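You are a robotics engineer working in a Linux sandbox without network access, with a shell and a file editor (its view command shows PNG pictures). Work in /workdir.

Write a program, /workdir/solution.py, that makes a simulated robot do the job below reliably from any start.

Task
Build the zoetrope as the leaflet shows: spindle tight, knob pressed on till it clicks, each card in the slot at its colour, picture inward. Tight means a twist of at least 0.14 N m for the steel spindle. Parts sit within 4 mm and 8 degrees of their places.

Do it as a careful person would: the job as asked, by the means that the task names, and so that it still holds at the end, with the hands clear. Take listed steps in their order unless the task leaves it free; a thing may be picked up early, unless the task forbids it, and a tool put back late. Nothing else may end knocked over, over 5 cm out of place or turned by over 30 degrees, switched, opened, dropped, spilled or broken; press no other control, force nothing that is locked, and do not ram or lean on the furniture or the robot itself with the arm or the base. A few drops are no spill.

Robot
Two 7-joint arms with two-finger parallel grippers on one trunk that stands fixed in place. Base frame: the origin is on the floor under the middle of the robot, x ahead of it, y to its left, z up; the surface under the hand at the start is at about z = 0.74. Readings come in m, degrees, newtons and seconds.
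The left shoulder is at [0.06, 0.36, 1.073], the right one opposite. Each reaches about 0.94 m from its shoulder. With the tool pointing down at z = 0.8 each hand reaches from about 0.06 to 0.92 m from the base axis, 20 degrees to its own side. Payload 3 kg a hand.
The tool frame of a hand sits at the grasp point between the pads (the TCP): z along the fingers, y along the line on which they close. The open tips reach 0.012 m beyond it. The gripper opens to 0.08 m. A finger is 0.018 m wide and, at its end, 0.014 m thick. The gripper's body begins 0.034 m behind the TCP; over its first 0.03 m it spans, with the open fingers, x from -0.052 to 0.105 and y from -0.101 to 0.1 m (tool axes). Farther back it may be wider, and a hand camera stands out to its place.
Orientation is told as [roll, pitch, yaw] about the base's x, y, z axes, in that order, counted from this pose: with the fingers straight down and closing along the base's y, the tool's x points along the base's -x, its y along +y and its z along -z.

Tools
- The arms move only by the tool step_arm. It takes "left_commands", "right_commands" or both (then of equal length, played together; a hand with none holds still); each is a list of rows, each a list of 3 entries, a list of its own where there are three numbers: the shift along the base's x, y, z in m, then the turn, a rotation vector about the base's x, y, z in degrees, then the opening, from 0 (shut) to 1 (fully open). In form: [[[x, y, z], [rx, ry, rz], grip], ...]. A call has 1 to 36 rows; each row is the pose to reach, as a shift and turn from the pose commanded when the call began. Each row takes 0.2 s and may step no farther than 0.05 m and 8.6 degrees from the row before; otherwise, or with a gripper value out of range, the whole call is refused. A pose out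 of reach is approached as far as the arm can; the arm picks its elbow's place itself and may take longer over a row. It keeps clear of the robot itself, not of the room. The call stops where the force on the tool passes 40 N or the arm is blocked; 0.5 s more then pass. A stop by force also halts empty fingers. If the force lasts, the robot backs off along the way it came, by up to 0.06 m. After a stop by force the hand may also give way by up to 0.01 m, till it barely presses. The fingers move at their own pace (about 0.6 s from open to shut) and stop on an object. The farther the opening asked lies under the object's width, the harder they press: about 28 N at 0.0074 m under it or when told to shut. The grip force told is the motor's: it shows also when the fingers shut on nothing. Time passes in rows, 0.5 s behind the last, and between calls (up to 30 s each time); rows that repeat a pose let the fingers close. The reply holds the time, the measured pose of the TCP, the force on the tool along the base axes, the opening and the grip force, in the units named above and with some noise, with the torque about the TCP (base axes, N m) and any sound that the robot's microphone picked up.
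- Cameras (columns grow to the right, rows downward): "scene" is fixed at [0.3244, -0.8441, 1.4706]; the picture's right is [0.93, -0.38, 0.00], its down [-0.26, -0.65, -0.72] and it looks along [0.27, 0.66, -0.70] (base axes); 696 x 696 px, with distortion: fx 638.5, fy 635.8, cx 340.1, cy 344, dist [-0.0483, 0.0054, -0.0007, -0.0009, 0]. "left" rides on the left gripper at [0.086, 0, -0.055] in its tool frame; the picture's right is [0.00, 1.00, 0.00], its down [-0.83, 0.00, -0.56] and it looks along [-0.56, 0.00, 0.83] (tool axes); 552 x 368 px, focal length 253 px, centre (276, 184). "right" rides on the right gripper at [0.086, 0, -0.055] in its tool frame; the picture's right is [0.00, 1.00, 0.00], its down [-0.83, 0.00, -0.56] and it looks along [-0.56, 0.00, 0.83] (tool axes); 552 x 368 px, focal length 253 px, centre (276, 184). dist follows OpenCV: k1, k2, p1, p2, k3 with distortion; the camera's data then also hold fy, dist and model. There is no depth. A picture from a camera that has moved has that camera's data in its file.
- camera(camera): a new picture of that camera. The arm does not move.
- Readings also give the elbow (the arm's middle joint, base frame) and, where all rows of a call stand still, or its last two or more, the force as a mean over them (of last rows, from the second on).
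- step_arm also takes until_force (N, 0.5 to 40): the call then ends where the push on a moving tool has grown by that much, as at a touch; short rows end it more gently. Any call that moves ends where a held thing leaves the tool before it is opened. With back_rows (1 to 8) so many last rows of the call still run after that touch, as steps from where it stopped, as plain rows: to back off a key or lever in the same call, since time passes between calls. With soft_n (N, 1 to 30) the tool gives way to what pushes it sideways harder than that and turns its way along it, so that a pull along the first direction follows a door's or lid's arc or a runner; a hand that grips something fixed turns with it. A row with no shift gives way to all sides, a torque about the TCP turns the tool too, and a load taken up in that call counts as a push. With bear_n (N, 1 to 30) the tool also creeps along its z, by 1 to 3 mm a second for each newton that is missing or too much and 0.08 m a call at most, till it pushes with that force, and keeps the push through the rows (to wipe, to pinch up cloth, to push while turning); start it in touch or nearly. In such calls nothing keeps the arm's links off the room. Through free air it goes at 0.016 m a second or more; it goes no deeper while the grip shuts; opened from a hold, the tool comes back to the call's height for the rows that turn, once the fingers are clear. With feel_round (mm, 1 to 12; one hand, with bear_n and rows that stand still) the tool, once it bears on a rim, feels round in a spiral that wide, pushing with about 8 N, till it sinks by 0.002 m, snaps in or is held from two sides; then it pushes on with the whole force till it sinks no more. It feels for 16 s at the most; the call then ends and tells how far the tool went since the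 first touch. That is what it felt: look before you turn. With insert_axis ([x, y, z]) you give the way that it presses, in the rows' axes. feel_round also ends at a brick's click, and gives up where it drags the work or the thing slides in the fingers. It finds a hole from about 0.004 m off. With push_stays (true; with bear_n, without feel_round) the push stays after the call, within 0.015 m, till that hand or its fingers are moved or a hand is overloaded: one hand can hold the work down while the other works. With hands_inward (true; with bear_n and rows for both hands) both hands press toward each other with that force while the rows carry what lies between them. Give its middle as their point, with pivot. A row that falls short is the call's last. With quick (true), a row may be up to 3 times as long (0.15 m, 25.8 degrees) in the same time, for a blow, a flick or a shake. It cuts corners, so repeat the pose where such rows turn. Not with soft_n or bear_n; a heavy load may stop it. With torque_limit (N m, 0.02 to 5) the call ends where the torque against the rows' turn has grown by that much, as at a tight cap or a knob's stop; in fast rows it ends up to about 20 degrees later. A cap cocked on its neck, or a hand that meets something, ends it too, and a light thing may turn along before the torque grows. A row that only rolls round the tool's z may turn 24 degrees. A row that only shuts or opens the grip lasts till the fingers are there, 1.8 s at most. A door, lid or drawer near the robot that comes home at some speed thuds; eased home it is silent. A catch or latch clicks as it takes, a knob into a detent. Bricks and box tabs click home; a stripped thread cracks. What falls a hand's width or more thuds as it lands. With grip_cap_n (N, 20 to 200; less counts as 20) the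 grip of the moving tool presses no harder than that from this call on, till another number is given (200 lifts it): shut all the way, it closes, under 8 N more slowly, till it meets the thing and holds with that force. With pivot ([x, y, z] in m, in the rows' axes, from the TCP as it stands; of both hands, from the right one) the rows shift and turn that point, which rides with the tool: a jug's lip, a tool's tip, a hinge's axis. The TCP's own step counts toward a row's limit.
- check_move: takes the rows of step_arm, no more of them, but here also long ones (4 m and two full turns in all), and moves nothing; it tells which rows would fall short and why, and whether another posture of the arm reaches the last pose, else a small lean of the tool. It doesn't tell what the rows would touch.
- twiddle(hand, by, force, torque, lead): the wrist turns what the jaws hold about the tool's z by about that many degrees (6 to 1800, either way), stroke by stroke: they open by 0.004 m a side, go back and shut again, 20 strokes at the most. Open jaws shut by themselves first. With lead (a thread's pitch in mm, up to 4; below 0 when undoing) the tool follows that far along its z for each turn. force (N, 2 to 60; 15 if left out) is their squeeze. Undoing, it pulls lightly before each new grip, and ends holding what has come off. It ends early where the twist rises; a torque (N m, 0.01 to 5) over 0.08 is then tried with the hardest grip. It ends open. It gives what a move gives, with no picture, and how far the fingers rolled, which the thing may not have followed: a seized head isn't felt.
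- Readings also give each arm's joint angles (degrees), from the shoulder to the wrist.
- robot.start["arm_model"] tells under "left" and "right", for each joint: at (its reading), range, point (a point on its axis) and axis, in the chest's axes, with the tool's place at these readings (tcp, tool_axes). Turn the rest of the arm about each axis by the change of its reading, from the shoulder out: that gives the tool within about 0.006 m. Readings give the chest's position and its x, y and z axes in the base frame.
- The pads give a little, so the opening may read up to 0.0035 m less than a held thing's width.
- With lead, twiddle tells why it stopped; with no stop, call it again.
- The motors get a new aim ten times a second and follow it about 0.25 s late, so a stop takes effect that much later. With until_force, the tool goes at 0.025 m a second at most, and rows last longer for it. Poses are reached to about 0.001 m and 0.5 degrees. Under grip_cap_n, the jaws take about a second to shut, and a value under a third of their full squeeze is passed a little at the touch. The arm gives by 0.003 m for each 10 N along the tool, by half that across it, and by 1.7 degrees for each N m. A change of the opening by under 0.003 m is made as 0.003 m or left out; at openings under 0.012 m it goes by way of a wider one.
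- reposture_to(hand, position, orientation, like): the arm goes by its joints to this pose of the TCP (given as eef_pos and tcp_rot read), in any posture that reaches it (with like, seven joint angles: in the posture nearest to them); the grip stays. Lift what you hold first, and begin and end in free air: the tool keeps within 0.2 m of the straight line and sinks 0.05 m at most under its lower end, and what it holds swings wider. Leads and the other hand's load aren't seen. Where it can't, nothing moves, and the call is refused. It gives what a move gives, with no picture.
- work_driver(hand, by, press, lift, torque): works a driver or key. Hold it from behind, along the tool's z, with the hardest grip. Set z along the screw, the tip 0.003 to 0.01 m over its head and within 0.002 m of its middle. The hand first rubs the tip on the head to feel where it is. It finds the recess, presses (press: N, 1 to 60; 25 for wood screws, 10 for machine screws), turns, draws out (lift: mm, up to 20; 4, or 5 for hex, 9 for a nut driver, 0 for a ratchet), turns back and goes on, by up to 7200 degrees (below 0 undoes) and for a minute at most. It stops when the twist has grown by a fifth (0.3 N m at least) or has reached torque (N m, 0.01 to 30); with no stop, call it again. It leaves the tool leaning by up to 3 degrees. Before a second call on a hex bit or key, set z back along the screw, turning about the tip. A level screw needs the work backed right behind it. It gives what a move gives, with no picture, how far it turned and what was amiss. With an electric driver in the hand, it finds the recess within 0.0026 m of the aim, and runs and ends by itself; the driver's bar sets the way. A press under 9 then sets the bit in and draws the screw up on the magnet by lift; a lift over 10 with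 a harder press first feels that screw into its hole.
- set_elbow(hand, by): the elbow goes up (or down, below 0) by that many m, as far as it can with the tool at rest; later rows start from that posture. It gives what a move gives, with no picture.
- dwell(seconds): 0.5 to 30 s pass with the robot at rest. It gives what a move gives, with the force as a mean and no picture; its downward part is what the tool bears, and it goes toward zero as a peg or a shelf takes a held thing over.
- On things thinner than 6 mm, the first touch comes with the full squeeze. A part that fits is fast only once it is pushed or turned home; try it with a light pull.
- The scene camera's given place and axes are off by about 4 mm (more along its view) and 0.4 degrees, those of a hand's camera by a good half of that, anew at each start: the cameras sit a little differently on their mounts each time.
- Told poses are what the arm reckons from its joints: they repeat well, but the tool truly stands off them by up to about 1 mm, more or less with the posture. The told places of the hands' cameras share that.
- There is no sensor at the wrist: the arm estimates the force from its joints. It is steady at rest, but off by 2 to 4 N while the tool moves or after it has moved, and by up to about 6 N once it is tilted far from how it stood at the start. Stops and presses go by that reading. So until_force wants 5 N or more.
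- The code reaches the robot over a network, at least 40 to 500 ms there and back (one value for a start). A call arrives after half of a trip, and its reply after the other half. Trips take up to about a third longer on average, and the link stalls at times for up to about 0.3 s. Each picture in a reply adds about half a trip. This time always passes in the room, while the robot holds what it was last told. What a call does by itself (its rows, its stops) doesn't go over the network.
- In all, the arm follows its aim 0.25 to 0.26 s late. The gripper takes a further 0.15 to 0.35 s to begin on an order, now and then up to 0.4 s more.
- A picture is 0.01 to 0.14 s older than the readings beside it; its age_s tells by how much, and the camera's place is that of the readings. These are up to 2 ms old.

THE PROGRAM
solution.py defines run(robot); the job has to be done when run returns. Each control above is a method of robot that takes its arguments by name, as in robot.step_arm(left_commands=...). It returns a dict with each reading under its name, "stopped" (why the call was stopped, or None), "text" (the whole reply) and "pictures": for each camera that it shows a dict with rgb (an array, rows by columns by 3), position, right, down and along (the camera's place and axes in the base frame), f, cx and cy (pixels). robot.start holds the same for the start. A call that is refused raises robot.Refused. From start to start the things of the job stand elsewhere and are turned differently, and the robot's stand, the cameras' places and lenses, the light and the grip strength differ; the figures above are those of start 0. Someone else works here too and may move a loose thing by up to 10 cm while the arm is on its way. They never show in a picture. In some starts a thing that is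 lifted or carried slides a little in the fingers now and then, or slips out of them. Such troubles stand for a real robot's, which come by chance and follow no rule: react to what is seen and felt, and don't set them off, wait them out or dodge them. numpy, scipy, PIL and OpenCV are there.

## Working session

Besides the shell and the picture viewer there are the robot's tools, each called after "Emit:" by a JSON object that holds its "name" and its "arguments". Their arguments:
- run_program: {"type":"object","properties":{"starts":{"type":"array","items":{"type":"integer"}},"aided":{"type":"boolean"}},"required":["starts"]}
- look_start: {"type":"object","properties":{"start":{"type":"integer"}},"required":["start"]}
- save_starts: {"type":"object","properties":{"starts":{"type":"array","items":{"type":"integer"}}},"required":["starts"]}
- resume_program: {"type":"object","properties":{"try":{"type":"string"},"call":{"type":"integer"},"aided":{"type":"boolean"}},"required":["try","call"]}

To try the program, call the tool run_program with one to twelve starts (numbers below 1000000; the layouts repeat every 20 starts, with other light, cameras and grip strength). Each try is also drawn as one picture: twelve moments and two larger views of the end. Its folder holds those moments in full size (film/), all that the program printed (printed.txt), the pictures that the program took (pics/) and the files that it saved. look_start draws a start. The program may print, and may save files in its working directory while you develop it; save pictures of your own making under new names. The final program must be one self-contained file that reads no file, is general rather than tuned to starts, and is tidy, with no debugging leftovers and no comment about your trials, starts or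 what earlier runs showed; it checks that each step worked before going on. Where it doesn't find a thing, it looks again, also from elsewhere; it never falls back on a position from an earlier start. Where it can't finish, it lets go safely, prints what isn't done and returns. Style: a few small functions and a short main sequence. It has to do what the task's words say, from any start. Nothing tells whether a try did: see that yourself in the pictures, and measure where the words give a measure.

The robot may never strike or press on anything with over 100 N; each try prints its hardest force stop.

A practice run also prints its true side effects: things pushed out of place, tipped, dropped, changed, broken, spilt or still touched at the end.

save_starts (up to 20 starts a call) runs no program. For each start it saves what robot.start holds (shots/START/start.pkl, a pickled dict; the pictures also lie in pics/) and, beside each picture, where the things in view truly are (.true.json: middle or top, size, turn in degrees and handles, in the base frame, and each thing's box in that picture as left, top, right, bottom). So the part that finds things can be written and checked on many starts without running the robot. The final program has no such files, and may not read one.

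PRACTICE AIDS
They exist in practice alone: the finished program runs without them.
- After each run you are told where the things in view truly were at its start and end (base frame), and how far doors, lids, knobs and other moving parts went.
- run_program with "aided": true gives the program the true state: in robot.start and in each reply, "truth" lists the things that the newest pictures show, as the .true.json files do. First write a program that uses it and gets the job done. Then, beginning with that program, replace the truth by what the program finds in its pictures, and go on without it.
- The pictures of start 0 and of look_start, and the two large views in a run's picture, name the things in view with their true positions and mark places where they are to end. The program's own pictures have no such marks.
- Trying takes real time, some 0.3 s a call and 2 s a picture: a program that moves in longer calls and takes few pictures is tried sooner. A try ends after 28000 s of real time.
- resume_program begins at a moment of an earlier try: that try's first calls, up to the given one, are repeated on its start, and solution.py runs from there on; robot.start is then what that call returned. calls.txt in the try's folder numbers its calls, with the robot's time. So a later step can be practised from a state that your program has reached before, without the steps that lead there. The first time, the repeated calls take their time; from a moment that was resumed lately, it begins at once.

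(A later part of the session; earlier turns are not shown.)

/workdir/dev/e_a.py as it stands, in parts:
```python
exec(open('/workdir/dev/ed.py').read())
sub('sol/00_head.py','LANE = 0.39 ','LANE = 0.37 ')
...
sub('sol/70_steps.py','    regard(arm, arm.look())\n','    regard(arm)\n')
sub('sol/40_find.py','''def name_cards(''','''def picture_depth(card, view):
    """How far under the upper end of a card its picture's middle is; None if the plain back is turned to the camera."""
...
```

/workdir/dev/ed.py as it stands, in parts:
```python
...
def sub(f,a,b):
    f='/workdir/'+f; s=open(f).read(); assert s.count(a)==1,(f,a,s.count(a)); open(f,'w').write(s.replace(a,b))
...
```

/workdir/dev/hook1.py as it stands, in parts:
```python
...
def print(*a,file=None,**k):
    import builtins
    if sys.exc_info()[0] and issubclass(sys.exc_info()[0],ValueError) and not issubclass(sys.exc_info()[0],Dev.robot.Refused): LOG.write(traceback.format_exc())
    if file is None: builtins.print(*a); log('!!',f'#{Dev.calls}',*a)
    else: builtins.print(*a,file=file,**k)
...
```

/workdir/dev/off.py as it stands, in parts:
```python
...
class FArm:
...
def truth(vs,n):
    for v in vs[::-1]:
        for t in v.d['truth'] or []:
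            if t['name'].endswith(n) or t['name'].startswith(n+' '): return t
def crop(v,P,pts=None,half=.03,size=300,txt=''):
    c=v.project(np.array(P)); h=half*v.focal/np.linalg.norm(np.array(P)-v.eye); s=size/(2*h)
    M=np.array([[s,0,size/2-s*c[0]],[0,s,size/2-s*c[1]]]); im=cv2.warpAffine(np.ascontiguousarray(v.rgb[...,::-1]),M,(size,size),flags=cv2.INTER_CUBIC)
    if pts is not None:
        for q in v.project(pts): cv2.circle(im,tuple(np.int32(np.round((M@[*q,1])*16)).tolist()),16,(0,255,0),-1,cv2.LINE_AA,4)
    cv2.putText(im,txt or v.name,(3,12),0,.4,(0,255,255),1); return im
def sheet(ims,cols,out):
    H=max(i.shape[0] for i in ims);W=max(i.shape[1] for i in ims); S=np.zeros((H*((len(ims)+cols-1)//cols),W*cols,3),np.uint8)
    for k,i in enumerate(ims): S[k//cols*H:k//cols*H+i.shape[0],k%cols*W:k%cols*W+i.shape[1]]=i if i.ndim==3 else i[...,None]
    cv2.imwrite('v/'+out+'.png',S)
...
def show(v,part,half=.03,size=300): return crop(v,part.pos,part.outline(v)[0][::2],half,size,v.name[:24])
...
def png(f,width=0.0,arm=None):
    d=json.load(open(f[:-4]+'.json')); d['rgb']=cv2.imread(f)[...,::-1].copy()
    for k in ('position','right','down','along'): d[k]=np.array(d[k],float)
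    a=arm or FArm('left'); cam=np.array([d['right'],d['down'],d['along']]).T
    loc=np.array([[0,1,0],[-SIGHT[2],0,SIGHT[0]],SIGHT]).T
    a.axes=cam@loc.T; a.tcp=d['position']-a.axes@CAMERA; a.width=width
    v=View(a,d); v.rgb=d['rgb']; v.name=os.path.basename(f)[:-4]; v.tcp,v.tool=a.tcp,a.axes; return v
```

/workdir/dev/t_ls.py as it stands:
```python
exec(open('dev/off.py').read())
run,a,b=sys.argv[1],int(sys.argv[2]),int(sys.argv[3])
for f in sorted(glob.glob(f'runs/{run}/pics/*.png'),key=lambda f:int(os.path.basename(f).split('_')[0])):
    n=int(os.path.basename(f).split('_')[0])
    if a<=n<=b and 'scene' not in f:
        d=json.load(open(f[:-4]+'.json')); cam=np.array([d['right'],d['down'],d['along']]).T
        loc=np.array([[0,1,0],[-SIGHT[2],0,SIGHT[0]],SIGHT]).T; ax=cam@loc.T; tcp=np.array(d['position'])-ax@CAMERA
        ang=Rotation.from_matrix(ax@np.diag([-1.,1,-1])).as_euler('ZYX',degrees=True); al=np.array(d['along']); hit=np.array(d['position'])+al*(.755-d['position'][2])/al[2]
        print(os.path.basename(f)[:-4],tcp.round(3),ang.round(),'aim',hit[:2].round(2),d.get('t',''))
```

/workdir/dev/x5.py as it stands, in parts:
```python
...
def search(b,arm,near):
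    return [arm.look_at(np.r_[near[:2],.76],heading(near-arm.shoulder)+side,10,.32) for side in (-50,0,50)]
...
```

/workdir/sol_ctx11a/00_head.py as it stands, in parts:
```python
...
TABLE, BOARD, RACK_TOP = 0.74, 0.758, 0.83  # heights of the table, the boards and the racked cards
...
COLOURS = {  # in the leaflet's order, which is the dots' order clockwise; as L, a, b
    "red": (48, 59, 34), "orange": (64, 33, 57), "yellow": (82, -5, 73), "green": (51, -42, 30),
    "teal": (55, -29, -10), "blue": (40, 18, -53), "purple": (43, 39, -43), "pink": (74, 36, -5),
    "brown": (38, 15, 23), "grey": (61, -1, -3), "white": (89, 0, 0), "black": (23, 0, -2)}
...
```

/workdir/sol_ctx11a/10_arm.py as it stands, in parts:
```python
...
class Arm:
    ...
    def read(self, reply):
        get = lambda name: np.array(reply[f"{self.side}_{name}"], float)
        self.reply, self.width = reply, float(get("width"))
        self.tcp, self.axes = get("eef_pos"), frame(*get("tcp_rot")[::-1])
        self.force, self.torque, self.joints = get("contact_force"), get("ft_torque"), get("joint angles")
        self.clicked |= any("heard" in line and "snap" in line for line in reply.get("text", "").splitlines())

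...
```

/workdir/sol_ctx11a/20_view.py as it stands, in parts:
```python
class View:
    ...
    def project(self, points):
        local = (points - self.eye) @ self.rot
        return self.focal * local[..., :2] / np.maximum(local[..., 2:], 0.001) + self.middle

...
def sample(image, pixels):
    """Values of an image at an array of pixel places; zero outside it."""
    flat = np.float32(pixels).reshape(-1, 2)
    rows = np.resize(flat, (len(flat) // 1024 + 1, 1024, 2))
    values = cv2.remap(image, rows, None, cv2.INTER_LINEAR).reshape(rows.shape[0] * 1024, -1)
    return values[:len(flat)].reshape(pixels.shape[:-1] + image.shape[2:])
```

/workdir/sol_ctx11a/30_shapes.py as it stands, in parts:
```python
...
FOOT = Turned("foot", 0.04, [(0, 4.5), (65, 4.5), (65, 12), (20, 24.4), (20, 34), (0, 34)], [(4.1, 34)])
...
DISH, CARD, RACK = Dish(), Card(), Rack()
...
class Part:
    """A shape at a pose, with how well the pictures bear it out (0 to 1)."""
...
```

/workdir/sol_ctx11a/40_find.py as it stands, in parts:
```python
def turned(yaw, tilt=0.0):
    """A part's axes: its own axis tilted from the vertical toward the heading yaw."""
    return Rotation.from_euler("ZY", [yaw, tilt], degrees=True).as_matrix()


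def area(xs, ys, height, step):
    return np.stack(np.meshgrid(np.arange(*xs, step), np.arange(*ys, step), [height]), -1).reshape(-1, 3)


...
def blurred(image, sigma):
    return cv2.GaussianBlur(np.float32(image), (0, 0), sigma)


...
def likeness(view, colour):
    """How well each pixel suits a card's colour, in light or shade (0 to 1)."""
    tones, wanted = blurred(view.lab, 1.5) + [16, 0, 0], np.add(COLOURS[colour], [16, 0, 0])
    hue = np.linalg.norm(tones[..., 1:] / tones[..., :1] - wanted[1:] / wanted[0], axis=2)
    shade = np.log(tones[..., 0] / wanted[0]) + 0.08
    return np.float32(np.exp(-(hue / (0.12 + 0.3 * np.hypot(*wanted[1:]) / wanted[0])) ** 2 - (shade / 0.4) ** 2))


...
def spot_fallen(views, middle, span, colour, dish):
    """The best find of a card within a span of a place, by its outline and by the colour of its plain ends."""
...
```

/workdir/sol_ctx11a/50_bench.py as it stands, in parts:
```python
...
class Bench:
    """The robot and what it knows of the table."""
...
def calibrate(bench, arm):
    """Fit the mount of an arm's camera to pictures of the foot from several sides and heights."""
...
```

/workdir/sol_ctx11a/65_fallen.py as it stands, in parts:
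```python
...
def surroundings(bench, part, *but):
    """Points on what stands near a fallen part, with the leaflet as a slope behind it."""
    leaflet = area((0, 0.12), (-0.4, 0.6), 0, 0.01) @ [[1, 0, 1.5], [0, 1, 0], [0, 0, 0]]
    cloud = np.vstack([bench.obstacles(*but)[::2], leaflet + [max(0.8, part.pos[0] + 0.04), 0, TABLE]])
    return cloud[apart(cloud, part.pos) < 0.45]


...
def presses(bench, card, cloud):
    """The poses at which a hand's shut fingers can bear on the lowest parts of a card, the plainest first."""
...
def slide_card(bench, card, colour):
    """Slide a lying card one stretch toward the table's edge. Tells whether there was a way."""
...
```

View /workdir/v/a.png

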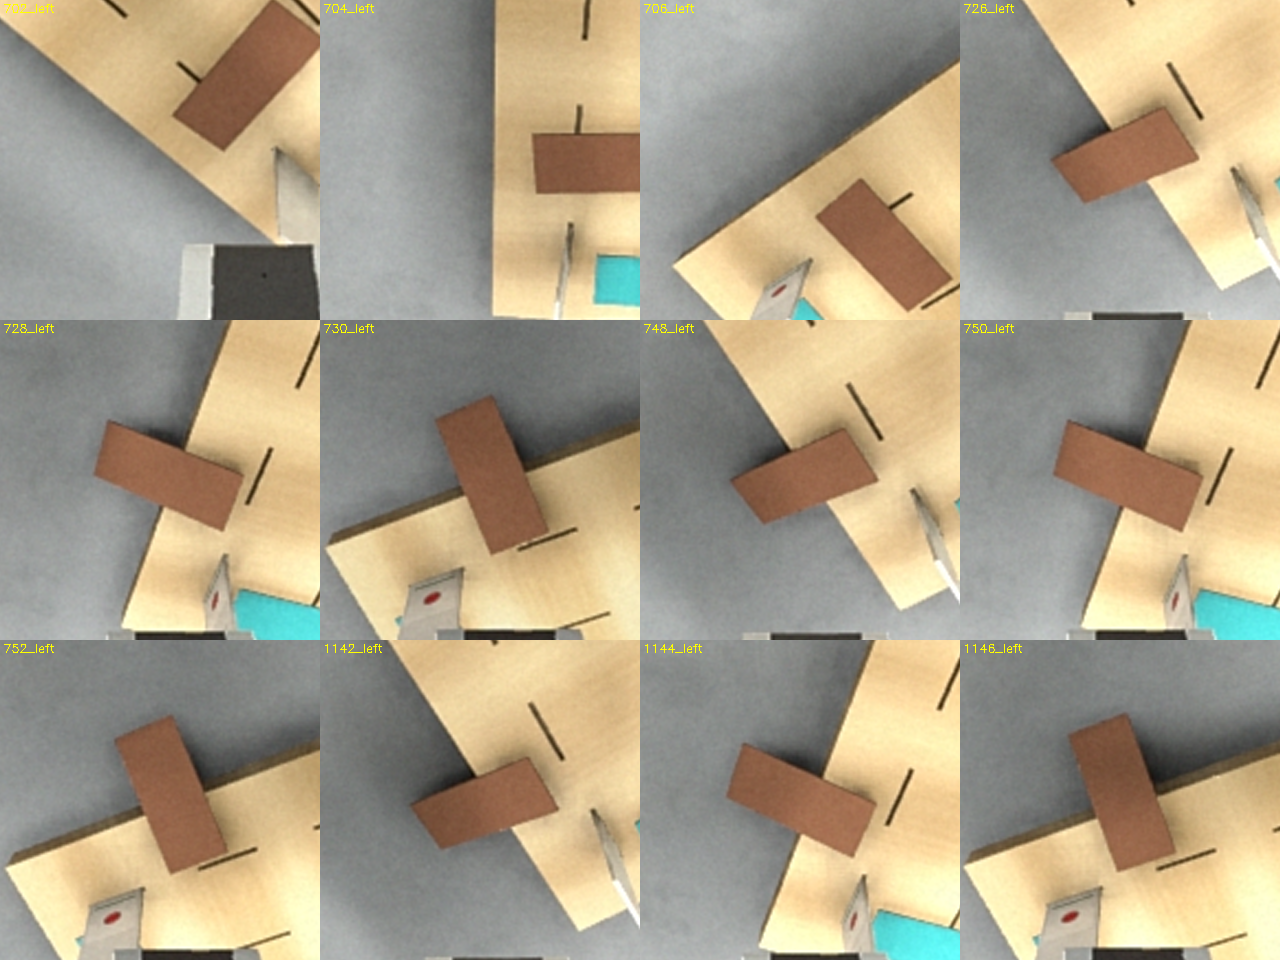

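```bash
cd /workdir; cat dev/t_rec.py | head -40; sed -n 80,140p dev/hook1.py; cat dev/mk3.sh; cat dev/x6.py | head -40; sed -n 724,748p runs/054_start1039/calls.txt
```

```text
exec(open('dev/off.py').read())
TO={'spindle':.021,'dish':.015}
def err(p,vs):
    t=truth(vs,p.shape.name); return f"{p.shape.name} s{p.score:.2f} err{((p.at([0,0,TO[p.shape.name]])-t['centre'])*1000).round(1)} tilt {np.degrees(np.arccos(p.axis[2])):.1f} true {t['tilt']}"
def groups(run,tag,n):
    fs=sorted(glob.glob(f'runs/{run}/p*_{tag}.pkl')); return [fs[i:i+n] for i in range(0,len(fs),n)]
class B: built=[]
for s,p0 in ((205,40),(208,30),(213,30),(217,42)):
    run=f'051_start{s}'; fs=[f for f in sorted(glob.glob(f'runs/{run}/p*_right_sweep.pkl')) if int(os.path.basename(f)[1:4])>p0][:6]
    vs=[load(f) for f in fs]; B.foot=Part(FOOT,np.r_[truth(vs,'foot')['centre'][:2],TABLE]); B.dish=Part(DISH,np.r_[truth(vs,'dish')['centre'][:2],BOARD])
    t0=time.time(); f=spot_loose(B,SPINDLE,vs,area((0.39, 0.82), (-0.62, 0.16), 0.76, 0.002),6)
    print(s,'survey',err(f[0],vs),[round(float(q.score),2) for q in f[1:]],f'{time.time()-t0:.0f}s')
    fs=[f for f in sorted(glob.glob(f'runs/{run}/p*_inspect.pkl')) if int(os.path.basename(f)[1:4])>p0-4]
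    for i in range(0,min(len(fs),16),2):
        vs=[load(f) for f in fs[i:i+2]]; t=truth(vs,'spindle')
        mid=vs[0].eye+.19*vs[0].axes[:,2]
        if t and apart(np.array(t['centre']),mid)<.07:
            f=spot_loose(B,SPINDLE,vs,np.r_[mid[:2],.765]+grid(.12,.002),3); print('   inspect',vs[0].name[:4],err(f[0],vs),[round(float(q.score),2) for q in f[1:]])
for s in (202,206,211):
    run=f'051_start{s}'
    fs=sorted(glob.glob(f'runs/{run}/p*_right_sweep.pkl'))[-18:]
    for i in (0,6):
        vs=[load(f) for f in fs[i:i+6]]; t0=time.time()
        print(s,'survey',err(spot_loose_dish(vs,area((0.42, 0.86), (-0.64, 0.16), 0, 0.006)),vs),f'{time.time()-t0:.0f}s')
    fs=sorted(glob.glob(f'runs/{run}/p*_inspect.pkl'))[-8:]
    for i in (0,4):
        vs=[load(f) for f in fs[i:i+2]]; mid=vs[0].eye+.19*vs[0].axes[:,2]
        print('   inspect',err(spot_loose_dish(vs,mid+grid(.12,.005)),vs))
def attempt(bench,name,*a):
    if name in bench.built: return True
    Dev.bench=bench; log(f'== {name} #{Dev.calls} t{Dev.t} real{time.time()-Dev.t0:.0f}'); save_state(bench,name)
    r=_attempt(bench,name,*a)
    if name==STOP_AFTER: raise SystemExit
    return r
def print(*a,file=None,**k):
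    import builtins
    if sys.exc_info()[0] and issubclass(sys.exc_info()[0],ValueError) and not issubclass(sys.exc_info()[0],Dev.robot.Refused): LOG.write(traceback.format_exc())
    if file is None: builtins.print(*a); log('!!',f'#{Dev.calls}',*a)
    else: builtins.print(*a,file=file,**k)
FALLEN.name='fallen'; TABLE_EDGE.name='edge'
SH={s.name:s for s in (FOOT,SPINDLE,RING,KNOB,DISH,CARD,RACK,FALLEN,TABLE_EDGE)}
class Pk(pickle.Pickler):
    def persistent_id(s,o):
        if isinstance(o,Spy): return ('robot',)
        if isinstance(o,(Turned,Dish,Card,Rack,Polygon)): return ('shape',o.name)
        if isinstance(o,type) and o.__name__ in ('Part','Arm','Bench','Grip'): return ('cls',o.__name__)
class Up(pickle.Unpickler):
    def persistent_load(s,p): return Dev.robot if p[0]=='robot' else SH[p[1]] if p[0]=='shape' else globals()[p[1]]
def save_state(b,name):
    for a in b.arms: a.reply={k:v for k,v in a.reply.items() if k not in('pictures','arm_model')}
    with open(f'state_{Dev.calls}.st','wb') as f: Pk(f).dump(b)
def T(n): return next((t for t in Dev.truth if t['name'].startswith(n) or t['name'].endswith(n)),None)
def st(a,tag): log(tag,a.side[0],'t',Dev.t,a.tcp,np.array(a.reply[a.side+'_tcp_rot']),'w',a.width,'F',a.force)
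def tc(n): t=T(n); return t and (t['centre'],t['yaw'],t['tilt'])
STOP_AFTER=RESUME=None
VERBOSE=[]
wrap('show_card',lambda r,b,a:terr(a.carried())+str(a.held.pos))
_sp=ball
def ball(card,view,*a):
    r=_sp(card,view,*a); log('   pic',sys._getframe(1).f_code.co_name,terr(card),np.round(r,3)); return r
def fal(c,colour):
    t=T(colour+' zoe'); return f'{c.pos} s{c.score:.2f} h{heading(c.axis):.0f} az{c.axis[2]:.2f} nz{c.rot[2,0]:.2f}'+(f" err{((c.pos-t['centre'])*1000).round(1)} tilt{t['tilt']}" if t else '')
wrap('look_for_card',lambda r,b,c,p,s:f'{np.round(p[:2],2)} {s} '+fal(r,c))
wrap('find_edge',lambda r,b:f'{r.pos} {heading(r.rot[:,0]):.1f} s{r.score:.2f}')
wrap('drag',lambda r,a,p,g,s,t:f'{a.side} {p} {g.round()} {s} {t:.0f}')
wrap('shove_work',lambda r,b,c:str(r))
wrap('picture_way',lambda r,c,v:f'{r} s{c.score:.2f}')
wrap('tighten_spindle',lambda r,b:str([tc('spindle'),tc('foot')]))
_run=run
def run(robot):
    Dev.t0=time.time()
    Dev.robot=Spy(robot)
    global RESUME
    Dev.start=int(os.getcwd().split('start')[-1]) if 'start' in os.getcwd() else -1
    if robot.start['t']>0 and not RESUME:
        import glob
        for d in sorted(glob.glob(f'/workdir/runs/*_start{Dev.start}'))[::-1]:
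            if os.path.exists(d+'/calls.txt') and not RESUME:
                for l in open(d+'/calls.txt'):
                    w=l.split()
                    if len(w)>2 and w[0].isdigit() and abs(float(w[1])-robot.start['t'])<.35 and os.path.exists(f'{d}/state_{w[0]}.st'): RESUME=(os.path.basename(d),int(w[0]))
        log('resume',RESUME,robot.start['t'])
    if RESUME:
        b=Up(open('/workdir/runs/%s/state_%d.st'%RESUME,'rb')).load(); Dev.calls=RESUME[1]; Dev.bench=b
        b.__dict__.setdefault('edge',None); b.__dict__.setdefault('fallen',{}); [setattr(a,'home',np.array([.38,-.38*a.sign,.99])) for a in b.arms]
        for a in b.arms: a.joints=np.array(robot.start[a.side+'_joint angles']) if a.side+'_joint angles' in robot.start else a.joints
        Bench.__new__=lambda c,r:b; Bench.__init__=lambda s,r:None
    try: _run(Dev.robot)
    except SystemExit: pass
#!/bin/bash
# mk3.sh [extra.py...] : solution = sol/* + hook + extras
cd /workdir; cat sol/*.py dev/hook1.py "$@" > solution.py; python -m py_compile solution.py

# practice harness: let some cards fall during the carry, then go on as the program does
import random
class Drops(dict):
    def get(s,k,d):
        if k not in s:
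            r=random.Random(k); s[k]={c:r.random() for c in r.sample(list(COLOURS),2)}
        return s[k]
DROPS=Drops()
_fetch_card=fetch_card
def fetch_card(b,colour):
    arm=_fetch_card(b,colour); share=DROPS.get(Dev.start,{}).pop(colour,None)
    if share is None: return arm
    slot=slot_of(b.dish,colour); yaw=wrapped(heading(slot.rot[:, 0]) - 90 * np.sign(arm.held.rot[1, 0]), arm.easy_yaw(slot.pos))
    ang=np.array(upright(arm,yaw)); pos=slot.pos+.035*UP-frame(*ang)@arm.held.pos
    arm.plan([*arm.pos[:2],.98]).plan([*pos[:2],.98],ang).plan(pos,hold=1)
    n=len(arm.queue); k=int(2+share*(n-5))
    arm.queue=[(p,a,g if i<k else .013) for i,(p,a,g) in enumerate(arm.queue)][:k+4]
    arm.play(); arm.held=None; arm.resync(); arm.jaws(0.0); log('DROP',colour,k,n,arm.tcp)
    raise Mishap('test drop')
724 1467.1 s step_arm
725 1467.2 s camera
726 1471.6 s step_arm
727 1471.8 s camera
728 1474.6 s step_arm
729 1474.7 s camera
730 1477.5 s step_arm
731 1477.7 s camera
732 1484.0 s step_arm
733 1484.1 s camera
734 1486.9 s step_arm
735 1487.1 s camera
736 1489.8 s step_arm
737 1490.0 s camera
738 1497.7 s step_arm
739 1502.9 s step_arm
740 1509.0 s step_arm
741 1511.9 s step_arm
742 1515.0 s step_arm
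743 1515.2 s camera
744 1517.9 s step_arm
745 1518.1 s camera
746 1520.8 s step_arm
747 1521.0 s camera
748 1525.3 s step_arm
```

```bash
cd /workdir; cat > dev/fake.py <<'E'
exec(open('dev/off.py').read())
class FRobot:
    start={f'{s}_{k}':v for s,y in (('left',.38),('right',-.38)) for k,v in dict(eef_pos=[.38,y,.99],tcp_rot=[0,0,0],width=.08,contact_force=[0,0,0],ft_torque=[0,0,0]).items()}
    start.update({'left_joint angles':[0]*7,'right_joint angles':[0]*7})
def fake(foot,rack,yaw,cards,built):
    b=Bench(FRobot()); b.foot=Part(FOOT,[*foot,TABLE]); b.dish=Part(DISH,[*foot,.798]); b.rack=Part(RACK,[*rack,BOARD],turned(yaw)); b.cards={str(k):k for k in cards}
    b.built=['spindle','dish']+list(COLOURS)[:built]; b.wood=area((.55,.75),(-.45,-.15),BOARD,.004); return b
def pv(run,*ns,arm=None):
    a=arm or FArm('left'); return [png(glob.glob(f'runs/{run}/pics/{n:03d}_*.png')[0],arm=a) for n in ns]
def desc(c): return f'{c.pos} s{c.score:.2f} axis{c.axis} n{c.rot[:,0]}'
E
cat > dev/t_f.py <<'E'
exec(open('dev/fake.py').read())
b=fake((.59,.007),(.643,.327),-1,[0,4,7],8)
for ns,P,col in (((726,728,730),[.5,.31,.755],'brown'),((1268,1270,1272),[.48,.24,.755],'teal')):
    vs=pv('054_start1039',*ns); c=spot_fallen(vs,np.array(P),.04,col,b.dish); print(desc(c))
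    cloud=surroundings(b,c); st=list(presses(b,c,cloud)); print(len(st),[(a.side,p,g.round()) for a,p,g in st[:3]])
    drag=lambda a,*k: print('DRAG',a.side,k); b.use=lambda a:a
    slide_card(b,c,col)
E
python dev/t_f.py
```

```text
[0.5001 0.3173 0.7611] s0.51 axis[-0.8926 -0.0461 -0.4485] n[ 0.4493 -0.0085 -0.8933]
36 [('left', array([0.4751, 0.3161, 0.7605]), array([-51.,   0.,   0.])), ('left', array([0.4751, 0.3161, 0.7605]), array([-66.,   0.,   0.])), ('left', array([0.4751, 0.3161, 0.7605]), array([-36.,   0.,   0.]))]
DRAG left (array([0.4694, 0.3151, 0.7623]), array([-171.0434,  -14.    ,    0.    ]), array([-0.13,  0.  ,  0.  ]), 0)
[0.4866 0.2368 0.7574] s0.54 axis[0.9203 0.0007 0.3913] n[ 0.3911  0.0286 -0.9199]
61 [('left', array([0.4609, 0.2368, 0.7584]), array([-32.,   0.,   0.])), ('left', array([0.4609, 0.2368, 0.7584]), array([-17.,   0.,   0.])), ('left', array([0.4609, 0.2368, 0.7584]), array([-122.,    0.,    0.]))]
DRAG right (array([0.4609, 0.2368, 0.7584]), array([56.1104,  0.    ,  0.    ]), array([-0.1126,  0.065 ,  0.    ]), 0)
```

```bash
cd /workdir; python dev/t_ls.py 054_start1038 430 560 | cut -c1-100 | awk '$NF!=""' | head -60; python dev/t_ls.py 054_start1041 290 420 | cut -c1-100 | head -70
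```

```text
436_left [0.647 0.01  0.945] [45. -0. -0.] aim [0.7  0.07] 
438_left [0.75  0.295 0.874] [-96.   0.   0.] aim [0.75 0.26] 
443_left [0.805 0.288 0.854] [-96.  -0.   0.] aim [0.8  0.27] 
445_left [0.626 0.088 0.917] [14. -0.  0.] aim [0.69 0.1 ] 
453_left [0.647 0.01  0.945] [45. -0. -0.] aim [0.71 0.07] 
456_left [0.626 0.38  0.875] [-96.  -0.  -0.] aim [0.62 0.35] 
461_left [0.681 0.375 0.854] [-96.  -0.  -0.] aim [0.68 0.36] 
463_left [0.625 0.087 0.916] [15. -0.  0.] aim [0.68 0.1 ] 
472_left [0.648 0.01  0.946] [45.  0. -0.] aim [0.71 0.07] 
474_left [0.765 0.437 0.873] [-96.   0.   0.] aim [0.76 0.41] 
479_left [0.82  0.433 0.854] [-96.   0.   0.] aim [0.82 0.41] 
482_left [0.626 0.087 0.917] [15. -0.  0.] aim [0.69 0.1 ] 
491_left [0.647 0.01  0.946] [45. -0. -0.] aim [0.7  0.07] 
493_left [0.553 0.315 0.874] [-96.   0.   0.] aim [0.55 0.28] 
498_left [0.608 0.309 0.854] [-95.   0.   0.] aim [0.61 0.29] 
500_left [0.625 0.088 0.916] [15.  0. -0.] aim [0.68 0.1 ] 
509_left [0.647 0.011 0.945] [45. -0. -0.] aim [0.7  0.07] 
511_left [0.692 0.373 0.874] [-96.  -0.   0.] aim [0.69 0.34] 
516_left [0.746 0.368 0.854] [-96.   0.  -0.] aim [0.74 0.35] 
519_left [0.646 0.011 0.945] [10.  0.  0.] aim [0.73 0.03] 
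521_left [0.646 0.011 0.945] [-50.   0.  -0.] aim [ 0.7  -0.05] 
523_left [0.646 0.011 0.945] [-110.    0.    0.] aim [ 0.62 -0.07] 
525_left [0.564 0.49  0.991] [-15.  -0.   0.] aim [0.67 0.46] 
527_left [0.724 0.49  0.99 ] [-15.   0.   0.] aim [0.83 0.46] 
529_left [0.724 0.291 0.99 ] [-15.   0.   0.] aim [0.83 0.26] 
531_left [0.564 0.291 0.99 ] [-15.  -0.   0.] aim [0.67 0.26] 
536_right [ 0.595 -0.021  1.013] [32. 10. -0.] aim [0.66 0.02] 
538_right [ 0.627 -0.001  0.931] [32. 10.  0.] aim [0.66 0.02] 
542_left [0.687 0.154 0.972] [-140.   10.    0.] aim [0.65 0.12] 
544_left [0.647 0.173 0.973] [-90.  10.   0.] aim [0.65 0.12] 
546_left [0.606 0.155 0.972] [-40.  10.   0.] aim [0.65 0.12] 
553_right [ 0.596 -0.02   1.012] [33. 10.  0.] aim [0.66 0.02] 
555_right [ 0.631 -0.056  0.931] [33. 10.  0.] aim [ 0.66 -0.04] 
560_left [0.68  0.149 0.995] [-137.   10.    0.] aim [0.63 0.11] 
290_right [ 0.526 -0.258  0.817] [-0.  0.  0.] aim [ 0.52 -0.26] 
294_right [ 0.526 -0.258  0.772] [-0. -0. -0.] aim [ 0.49 -0.26] 
297_right [ 0.661 -0.012  0.879] [30. -1. -0.] aim [0.69 0.01] 
305_right [ 0.661 -0.013  0.878] [30.  0.  0.] aim [0.69 0.01] 
307_right [ 0.626 -0.316  0.862] [-33. -10.  -0.] aim [ 0.67 -0.34] 
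309_right [ 0.628 -0.36   0.863] [ 37. -10.   0.] aim [ 0.67 -0.33] 
311_right [ 0.658 -0.336  0.825] [0. 0. 0.] aim [ 0.66 -0.34] 
315_right [ 0.658 -0.336  0.78 ] [-0. -0. -0.] aim [ 0.63 -0.34] 
318_right [ 0.661 -0.012  0.882] [15. -0. -0.] aim [ 0.7 -0. ] 
326_right [ 0.662 -0.012  0.91 ] [15.  0. -0.] aim [0.72 0.  ] 
328_right [ 0.506 -0.374  0.864] [-39. -10.   0.] aim [ 0.55 -0.41] 
330_right [ 0.503 -0.418  0.864] [ 30. -10.   0.] aim [ 0.55 -0.39] 
332_right [ 0.536 -0.398  0.821] [ 0.  0. -0.] aim [ 0.53 -0.4 ] 
335_right [ 0.662 -0.012  0.923] [ 0. -0.  0.] aim [ 0.73 -0.01] 
337_right [ 0.662 -0.012  0.923] [60. -0. -0.] aim [0.7  0.05] 
339_right [ 0.662 -0.012  0.923] [120.   0.   0.] aim [0.63 0.04] 
342_right [ 0.506 -0.374  0.865] [-39. -10.  -0.] aim [ 0.55 -0.41] 
344_right [ 0.503 -0.418  0.865] [ 30. -10.   0.] aim [ 0.55 -0.39] 
346_right [ 0.521 -0.326  0.864] [-33. -10.  -0.] aim [ 0.56 -0.35] 
348_right [ 0.522 -0.37   0.864] [ 37. -10.   0.] aim [ 0.56 -0.34] 
350_right [ 0.553 -0.347  0.821] [-0.  0. -0.] aim [ 0.55 -0.35] 
354_right [ 0.554 -0.347  0.776] [ 0.  0. -0.] aim [ 0.52 -0.35] 
357_right [ 0.662 -0.011  0.895] [30. -0.  0.] aim [0.7  0.01] 
368_right [ 0.663 -0.012  0.923] [30. -0. -0.] aim [0.72 0.02] 
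370_right [ 0.662 -0.012  0.91 ] [30.  0.  0.] aim [0.71 0.02] 
381_left [0.461 0.433 0.874] [-89.   0.   0.] aim [0.46 0.4 ] 
386_left [0.517 0.432 0.854] [-89.  -0.   0.] aim [0.52 0.41] 
390_left [ 0.662 -0.013  0.945] [-49.   0.   0.] aim [ 0.71 -0.07] 
392_left [ 0.661 -0.013  0.945] [-109.    0.   -0.] aim [ 0.63 -0.09] 
394_left [ 0.66  -0.013  0.946] [-169.    0.    0.] aim [ 0.58 -0.03] 
396_left [0.467 0.482 0.99 ] [-15.  -0.  -0.] aim [0.57 0.45] 
398_left [0.627 0.482 0.99 ] [-15.  -0.   0.] aim [0.74 0.45] 
400_left [0.627 0.282 0.99 ] [-15.  -0.   0.] aim [0.73 0.25] 
402_left [0.467 0.283 0.99 ] [-15.  -0.   0.] aim [0.58 0.25] 
404_left [0.528 0.361 0.874] [-89.  -0.  -0.] aim [0.53 0.33] 
408_left [ 0.66  -0.013  0.945] [-89.  -0.  -0.] aim [ 0.66 -0.09] 
410_left [ 0.661 -0.013  0.945] [-29.  -0.  -0.] aim [ 0.73 -0.05] 
412_left [ 0.661 -0.013  0.945] [31.  0. -0.] aim [0.73 0.03] 
414_left [0.487 0.522 0.99 ] [-30.  -0.  -0.] aim [0.58 0.47] 
416_left [0.647 0.522 0.99 ] [-30.  -0.  -0.] aim [0.74 0.47] 
418_left [0.646 0.322 0.99 ] [-30.  -0.   0.] aim [0.74 0.27] 
420_left [0.486 0.322 0.99 ] [-30.  -0.   0.] aim [0.58 0.27] 
```

```bash
cd /workdir; python dev/t_ls.py 054_start1038 558 760 | cut -c1-100 | head -48; python dev/t_ls.py 054_start1041 421 520 | cut -c1-100 | head -40
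```

```text
560_left [0.68  0.149 0.995] [-137.   10.    0.] aim [0.63 0.11] 
562_left [0.639 0.165 0.995] [-86.  10.   0.] aim [0.64 0.1 ] 
564_left [0.599 0.144 0.995] [-37.  10.  -0.] aim [0.65 0.11] 
573_right [ 0.598 -0.07   1.012] [28. 10. -0.] aim [ 0.66 -0.04] 
575_right [ 0.63  -0.053  0.931] [28. 10. -0.] aim [ 0.66 -0.04] 
580_left [0.416 0.156 0.958] [-83.  10.  -0.] aim [0.42 0.11] 
582_left [0.378 0.132 0.958] [-33.  10.   0.] aim [0.42 0.11] 
584_left [0.372 0.089 0.957] [17. 10. -0.] aim [0.42 0.1 ] 
586_left [0.416 0.155 0.958] [-83.  10.   0.] aim [0.42 0.11] 
588_left [0.378 0.133 0.957] [-33.  10.   0.] aim [0.42 0.11] 
590_left [0.373 0.089 0.957] [17. 10.  0.] aim [0.42 0.1 ] 
592_left [0.39  0.011 0.973] [-53.  10.   0.] aim [ 0.42 -0.03] 
594_left [ 0.369 -0.028  0.972] [-3. 10.  0.] aim [ 0.42 -0.03] 
596_left [ 0.385 -0.069  0.972] [47. 10.  0.] aim [ 0.42 -0.03] 
598_left [0.431 0.29  0.972] [-101.   10.    0.] aim [0.42 0.24] 
600_left [0.388 0.28  0.972] [-51.  10.  -0.] aim [0.42 0.24] 
602_left [0.369 0.24  0.972] [-1. 10.  0.] aim [0.42 0.24] 
606_left [ 0.736 -0.059  0.972] [148.  10.  -0.] aim [ 0.69 -0.03] 
608_left [ 0.741 -0.015  0.972] [-162.   10.    0.] aim [ 0.69 -0.03] 
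610_left [0.711 0.018 0.973] [-112.   10.   -0.] aim [ 0.69 -0.03] 
612_left [0.735 0.267 0.972] [-148.   10.    0.] aim [0.69 0.24] 
614_left [0.698 0.291 0.972] [-98.  10.   0.] aim [0.69 0.24] 
616_left [0.656 0.278 0.972] [-48.  10.   0.] aim [0.69 0.24] 
620_right [ 0.368 -0.297  0.973] [-2. 10.  0.] aim [ 0.42 -0.3 ] 
622_right [ 0.386 -0.339  0.972] [48. 10.  0.] aim [ 0.42 -0.3 ] 
624_right [ 0.428 -0.351  0.973] [98. 10. -0.] aim [ 0.42 -0.3 ] 
628_left [0.445 0.555 0.972] [-117.   10.    0.] aim [0.42 0.51] 
630_left [0.401 0.557 0.972] [-67.  10.   0.] aim [0.42 0.51] 
632_left [0.371 0.524 0.972] [-17.  10.   0.] aim [0.42 0.51] 
634_right [ 0.655 -0.338  0.972] [49. 10.  0.] aim [ 0.69 -0.3 ] 
637_right [ 0.698 -0.351  0.972] [99. 10.  0.] aim [ 0.69 -0.3 ] 
639_right [ 0.735 -0.328  0.972] [148.  10.  -0.] aim [ 0.69 -0.3 ] 
643_left [0.733 0.54  0.973] [-144.   10.    0.] aim [0.69 0.51] 
645_left [0.695 0.561 0.972] [-94.  10.   0.] aim [0.69 0.51] 
647_left [0.654 0.545 0.972] [-44.  10.  -0.] aim [0.69 0.51] 
649_left [0.584 0.531 0.99 ] [-30.  -0.   0.] aim [0.68 0.48] 
651_left [0.744 0.531 0.99 ] [-30.  -0.   0.] aim [0.84 0.48] 
653_left [0.744 0.331 0.99 ] [-30.  -0.   0.] aim [0.84 0.28] 
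655_left [0.584 0.331 0.99 ] [-30.  -0.   0.] aim [0.68 0.28] 
659_right [ 0.598 -0.071  1.012] [28. 10. -0.] aim [ 0.66 -0.04] 
661_right [ 0.63  -0.054  0.93 ] [28. 10. -0.] aim [ 0.66 -0.04] 
665_left [0.692 0.099 0.972] [-140.   10.    0.] aim [0.65 0.06] 
668_left [0.652 0.118 0.972] [-90.  10.   0.] aim [0.65 0.07] 
670_left [0.612 0.1   0.972] [-40.  10.  -0.] aim [0.65 0.06] 
672_left [ 0.735 -0.059  0.972] [148.  10.  -0.] aim [ 0.69 -0.03] 
674_left [ 0.741 -0.014  0.972] [-162.   10.   -0.] aim [ 0.69 -0.03] 
676_left [0.711 0.018 0.972] [-112.   10.    0.] aim [ 0.69 -0.03] 
678_left [0.735 0.268 0.972] [-148.   10.    0.] aim [0.69 0.24] 
424_right [ 0.61  -0.042  1.012] [30. 10. -0.] aim [ 0.67 -0.01] 
426_right [ 0.642 -0.024  0.931] [30. 10. -0.] aim [ 0.67 -0.01] 
431_left [0.703 0.13  0.972] [-140.   10.    0.] aim [0.66 0.1 ] 
433_left [0.663 0.149 0.972] [-90.  10.  -0.] aim [0.66 0.09] 
435_left [0.622 0.13  0.973] [-40.  10.   0.] aim [0.66 0.1 ] 
438_left [ 0.721 -0.073  0.972] [129.  10.  -0.] aim [ 0.69 -0.03] 
440_left [ 0.742 -0.033  0.972] [178.  10.   0.] aim [ 0.69 -0.03] 
442_left [0.724 0.007 0.972] [-132.   10.    0.] aim [ 0.69 -0.03] 
444_left [0.733 0.267 0.972] [-146.   10.   -0.] aim [0.69 0.24] 
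446_left [0.695 0.29  0.973] [-96.  10.   0.] aim [0.69 0.24] 
448_left [0.654 0.276 0.972] [-46.  10.  -0.] aim [0.69 0.24] 
450_left [0.382 0.006 0.972] [-46.  10.   0.] aim [ 0.42 -0.03] 
453_left [ 0.368 -0.035  0.972] [ 5. 10.  0.] aim [ 0.42 -0.03] 
455_left [ 0.389 -0.074  0.972] [54. 10.  0.] aim [ 0.42 -0.03] 
457_left [0.426 0.29  0.972] [-96.  10.  -0.] aim [0.42 0.24] 
459_left [0.384 0.276 0.972] [-46.  10.  -0.] aim [0.42 0.24] 
461_left [0.367 0.236 0.972] [ 4. 10. -0.] aim [0.42 0.24] 
463_left [0.592 0.389 1.015] [-124.   10.   -0.] aim [0.55 0.33] 
465_left [0.548 0.396 1.015] [-74.  10.  -0.] aim [0.57 0.33] 
467_left [0.515 0.367 1.015] [-24.  10.   0.] aim [0.58 0.34] 
469_left [0.53  0.288 0.874] [-89.   0.  -0.] aim [0.53 0.26] 
474_left [0.585 0.29  0.855] [-89.  -0.   0.] aim [0.59 0.27] 
477_left [0.682 0.064 0.916] [-15.  -0.  -0.] aim [0.74 0.05] 
485_left [ 0.66  -0.014  0.945] [45. -0.  0.] aim [0.72 0.04] 
487_left [0.662 0.362 0.874] [-89.  -0.  -0.] aim [0.66 0.33] 
492_left [0.717 0.363 0.854] [-89.   0.   0.] aim [0.72 0.35] 
494_left [0.641 0.065 0.916] [15.  0. -0.] aim [0.7  0.08] 
502_left [ 0.661 -0.013  0.945] [45.  0.  0.] aim [0.72 0.04] 
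505_left [0.526 0.432 0.874] [-89.  -0.   0.] aim [0.53 0.4 ] 
510_left [0.583 0.434 0.854] [-89.  -0.  -0.] aim [0.58 0.41] 
512_left [0.641 0.064 0.916] [15.  0. -0.] aim [0.7  0.08] 
```

```bash
cd /workdir; cat > dev/t_v.py <<'E'
exec(open('dev/off.py').read())
ims=[]
for spec in sys.argv[1:]:
    run,P,half,ns=spec.split(':')
    for n in ns.split(','):
        f=glob.glob(f'runs/{run}/pics/{int(n):03d}_*.png')[0]; v=png(f); ims.append(crop(v,np.array(eval(P)),half=float(half),size=300))
sheet(ims,4,'a')
E
python dev/t_v.py "054_start1038:.63,.1,.76:.1:542,544,546,562" "054_start1038:.443,.102,.741:.09:580,582,584,600" "054_start1041:.57,.35,.79:.08:404,463,465,467"
```

```text
(no output)
```

View /workdir/v/a.png

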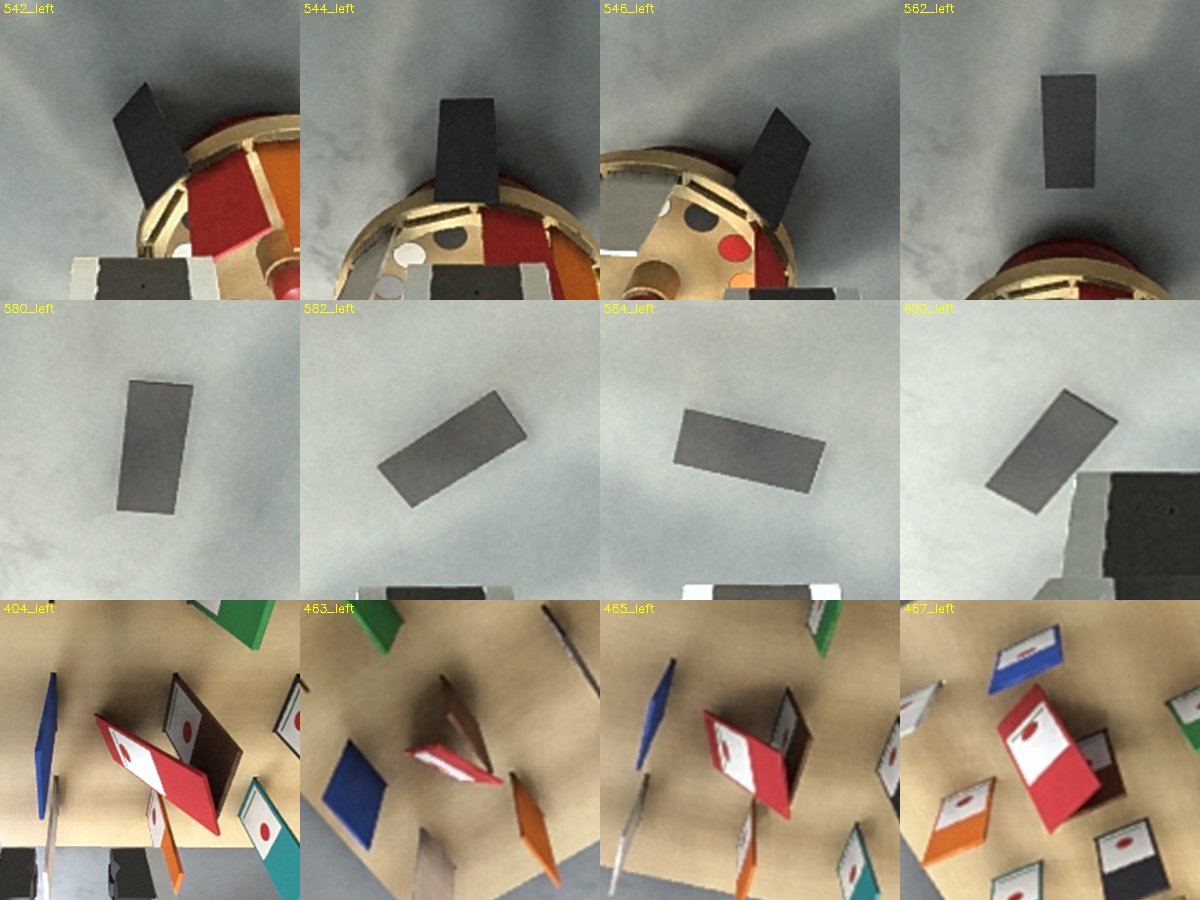

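```bash
cd /workdir
grep -h "work has moved\|out of sight\|disagree" runs/0[3-5]*/printed.txt | sort | uniq -c; grep -l "work has moved" runs/0[3-5]*/printed.txt; ls runs/*/p*look_for_card*.pkl runs/*/p*listcomp*.pkl 2>/dev/null | cut -d/ -f2 | uniq -c | head -40
```

```text
      6 right camera: the pictures of the foot disagree
      1 spindle: the work has moved
runs/051_start205/printed.txt
    165 040_start9
     48 041_start0
     54 041_start11
     39 041_start13
     90 041_start14
     84 041_start5
    117 041_start6
     66 041_start8
     30 043_start24
     87 043_start5
     21 044_start107
     42 044_start113
     30 044_start117
```

```bash
cd /workdir; grep -h -A0 "look_for_card" runs/044_start113/log.txt | head -5; cat > dev/t_lk.py <<'E'
exec(open('dev/fake.py').read())
import re
def groups():
    for lg in sorted(glob.glob('runs/04[1-4]*/log.txt')):
        col=None
        for l in open(lg):
            if l.startswith('=='): col=l.split()[1]
            m=re.search(r'p(\d+) look_for_card \[([^\]]*)\] ([\d.]+) \[([^\]]*)\] s([\d.]+)',l)
            if m: yield os.path.dirname(lg)[5:],int(m[1]),col,np.array(m[2].split(),float),float(m[3]),np.array(m[4].split(),float),float(m[5]),l
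if __name__=='__main__' and len(sys.argv)==1:
  seen={}
  for run,p,col,place,span,pos,s,l in groups():
    if s<.2: continue
    vs=get(run,p-2,p-1,p); t=truth(vs,col+' zoetrope card') 
    if not t: continue
    h=float(re.search(r' h(-?\d+)',l)[1]); ax=turned(h)[:,0]
    if abs(t['centre'][2]-.741)>.002 and abs(t['centre'][2]-.759)>.002: continue
    sh=[];hu=[]
    for v in vs:
        px=v.project(np.array(t['centre'])+np.outer([-.036,.036],ax)); to=sample(blurred(v.lab,1.5),px)+[16,0,0]; w=np.add(COLOURS[col],[16,0,0])
        sh.append(np.log(to[:,0]/w[0])); hu.append(np.linalg.norm(to[:,1:]/to[:,:1]-w[1:]/w[0],axis=1)/(0.12 + 0.3 * np.hypot(*w[1:]) / w[0]))
    seen.setdefault((run,col),[]).append((np.median(sh),np.median(hu),s))
  for k,v in seen.items(): v=np.array(v); print(k,len(v),'shade',v[:,0].min().round(2),v[:,0].max().round(2),'hue',v[:,1].max().round(2),'score',v[:,2].min(),v[:,2].max())
E
python dev/t_lk.py
```

```text
   #355 p86 look_for_card [0.6  0.12] 0.15 [0.6565 0.2047 0.762 ] s0.72 h-5 az0.01 nz-1.00 err[-0.5 -0.3  3. ] tilt90
   #361 p89 look_for_card [0.66 0.2 ] 0.03 [0.6569 0.2052 0.7611] s0.65 h175 az0.00 nz-1.00 err[-0.1  0.2  2.1] tilt90
--
   #524 p135 look_for_card [0.66 0.21] 0.06 [0.6566 0.2051 0.7611] s0.74 h175 az0.01 nz-1.00 err[-0.4  0.1  2.1] tilt90
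--
('041_start0', 'purple') 9 shade -0.11 0.29 hue 2.37 score 0.24 0.8
('041_start11', 'pink') 7 shade -0.26 0.16 hue 1.24 score 0.31 0.73
('041_start11', 'brown') 6 shade -0.13 0.21 hue 0.13 score 0.58 0.72
('041_start13', 'teal') 6 shade -0.11 0.09 hue 0.2 score 0.73 0.79
('041_start13', 'black') 6 shade -0.24 0.08 hue 0.46 score 0.55 0.73
('041_start14', 'grey') 10 shade 0.03 0.35 hue 0.24 score 0.43 0.7
('041_start14', 'orange') 7 shade 0.05 0.2 hue 1.02 score 0.39 0.74
('041_start6', 'orange') 8 shade -0.13 0.06 hue 0.97 score 0.45 0.8
('041_start6', 'grey') 9 shade -0.02 0.19 hue 0.38 score 0.5 0.7
('041_start8', 'blue') 6 shade 0.07 0.21 hue 0.52 score 0.41 0.72
('043_start24', 'brown') 8 shade 0.02 0.24 hue 0.14 score 0.55 0.7
('043_start5', 'grey') 10 shade -1.57 0.32 hue 0.88 score 0.22 0.75
('043_start5', 'teal') 7 shade -0.02 0.33 hue 0.47 score 0.45 0.76
('044_start107', 'brown') 7 shade -0.22 0.18 hue 0.26 score 0.65 0.74
('044_start113', 'teal') 9 shade -0.24 0.09 hue 0.24 score 0.62 0.77
('044_start117', 'white') 8 shade 0.02 0.1 hue 0.46 score 0.68 0.75
```

```bash
cd /workdir; cat dev/ed.py; python - <<'E'
exec(open('dev/ed.py').read())
sub('sol/40_find.py','''    """How well each pixel suits a card's colour, in light or shade (0 to 1)."""''','''    """How well each pixel suits a card's colour, in light or shade and at any exposure (0 to 1)."""''')
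sub('sol/40_find.py','''    shade = np.log(tones[..., 0] / wanted[0]) + 0.08''','''    shade = np.log(tones[..., 0] / wanted[0]) - 0.05''')
sub('sol/40_find.py','(shade / 0.4) ** 2','(shade / 0.55) ** 2')
E
cat > dev/t_f.py <<'E'
exec(open('dev/fake.py').read())
b=fake((.66,-.013),(.62,.36),1,[],0)
for run,ns,P,span,col in (('054_start1038',(580,582,584),[.42,.1,.758],.06,'black'),('054_start1038',(586,588,590),[.42,.1,.758],.15,'black'),('054_start1038',(612,614,616),[.69,.24,.758],.15,'black'),('054_start1038',(592,594,596),[.42,-.03,.758],.15,'black'),('054_start1041',(463,465,467),[.564,.346,.79],.03,'red')):
    t0=time.time(); vs=pv(run,*ns); c=spot_fallen(vs,np.array(P),span,col,b.dish); print(desc(c),round(time.time()-t0))
pickle.dump((c.pos,c.rot),open('/tmp/red.pk','wb'))
sheet([show(v,c,.07) for v in vs],3,'a')
E
python dev/t_f.py
```

```text
import re
def sub(f,a,b):
    f='/workdir/'+f; s=open(f).read(); assert s.count(a)==1,(f,a,s.count(a)); open(f,'w').write(s.replace(a,b))
def put(f,name,text):
    """replace top-level def (text may be '' to delete or hold several defs)"""
    f='/workdir/'+f; s=open(f).read()
    m=re.search(r'^def '+name+r'\(.*?(?=^\S|\Z)',s,re.S|re.M); assert m,name
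    t=text.strip('\n'); tail='\n' if m.end()==len(s) else '\n\n\n'
    s=s[:m.start()]+(t+tail if t else '')+s[m.end():]; open(f,'w').write(s.rstrip('\n')+'\n')
[0.4442 0.1023 0.7413] s0.47 axis[-0.0309  0.9989 -0.0345] n[ 0.0589 -0.0326 -0.9977] 1
[0.4441 0.1024 0.7416] s0.47 axis[-0.0319  0.999  -0.0328] n[ 0.0578 -0.0309 -0.9978] 2
[0.6708 0.0916 0.7941] s0.08 axis[ 0.5269 -0.1052  0.8434] n[ 0.8334 -0.1308 -0.537 ] 3
[0.4438 0.1038 0.7418] s0.49 axis[-0.0504  0.9984  0.0264] n[ 0.0476  0.0288 -0.9985] 2
[0.5664 0.3472 0.7983] s0.57 axis[0.4326 0.183  0.8828] n[ 0.8031  0.3669 -0.4695] 1
```

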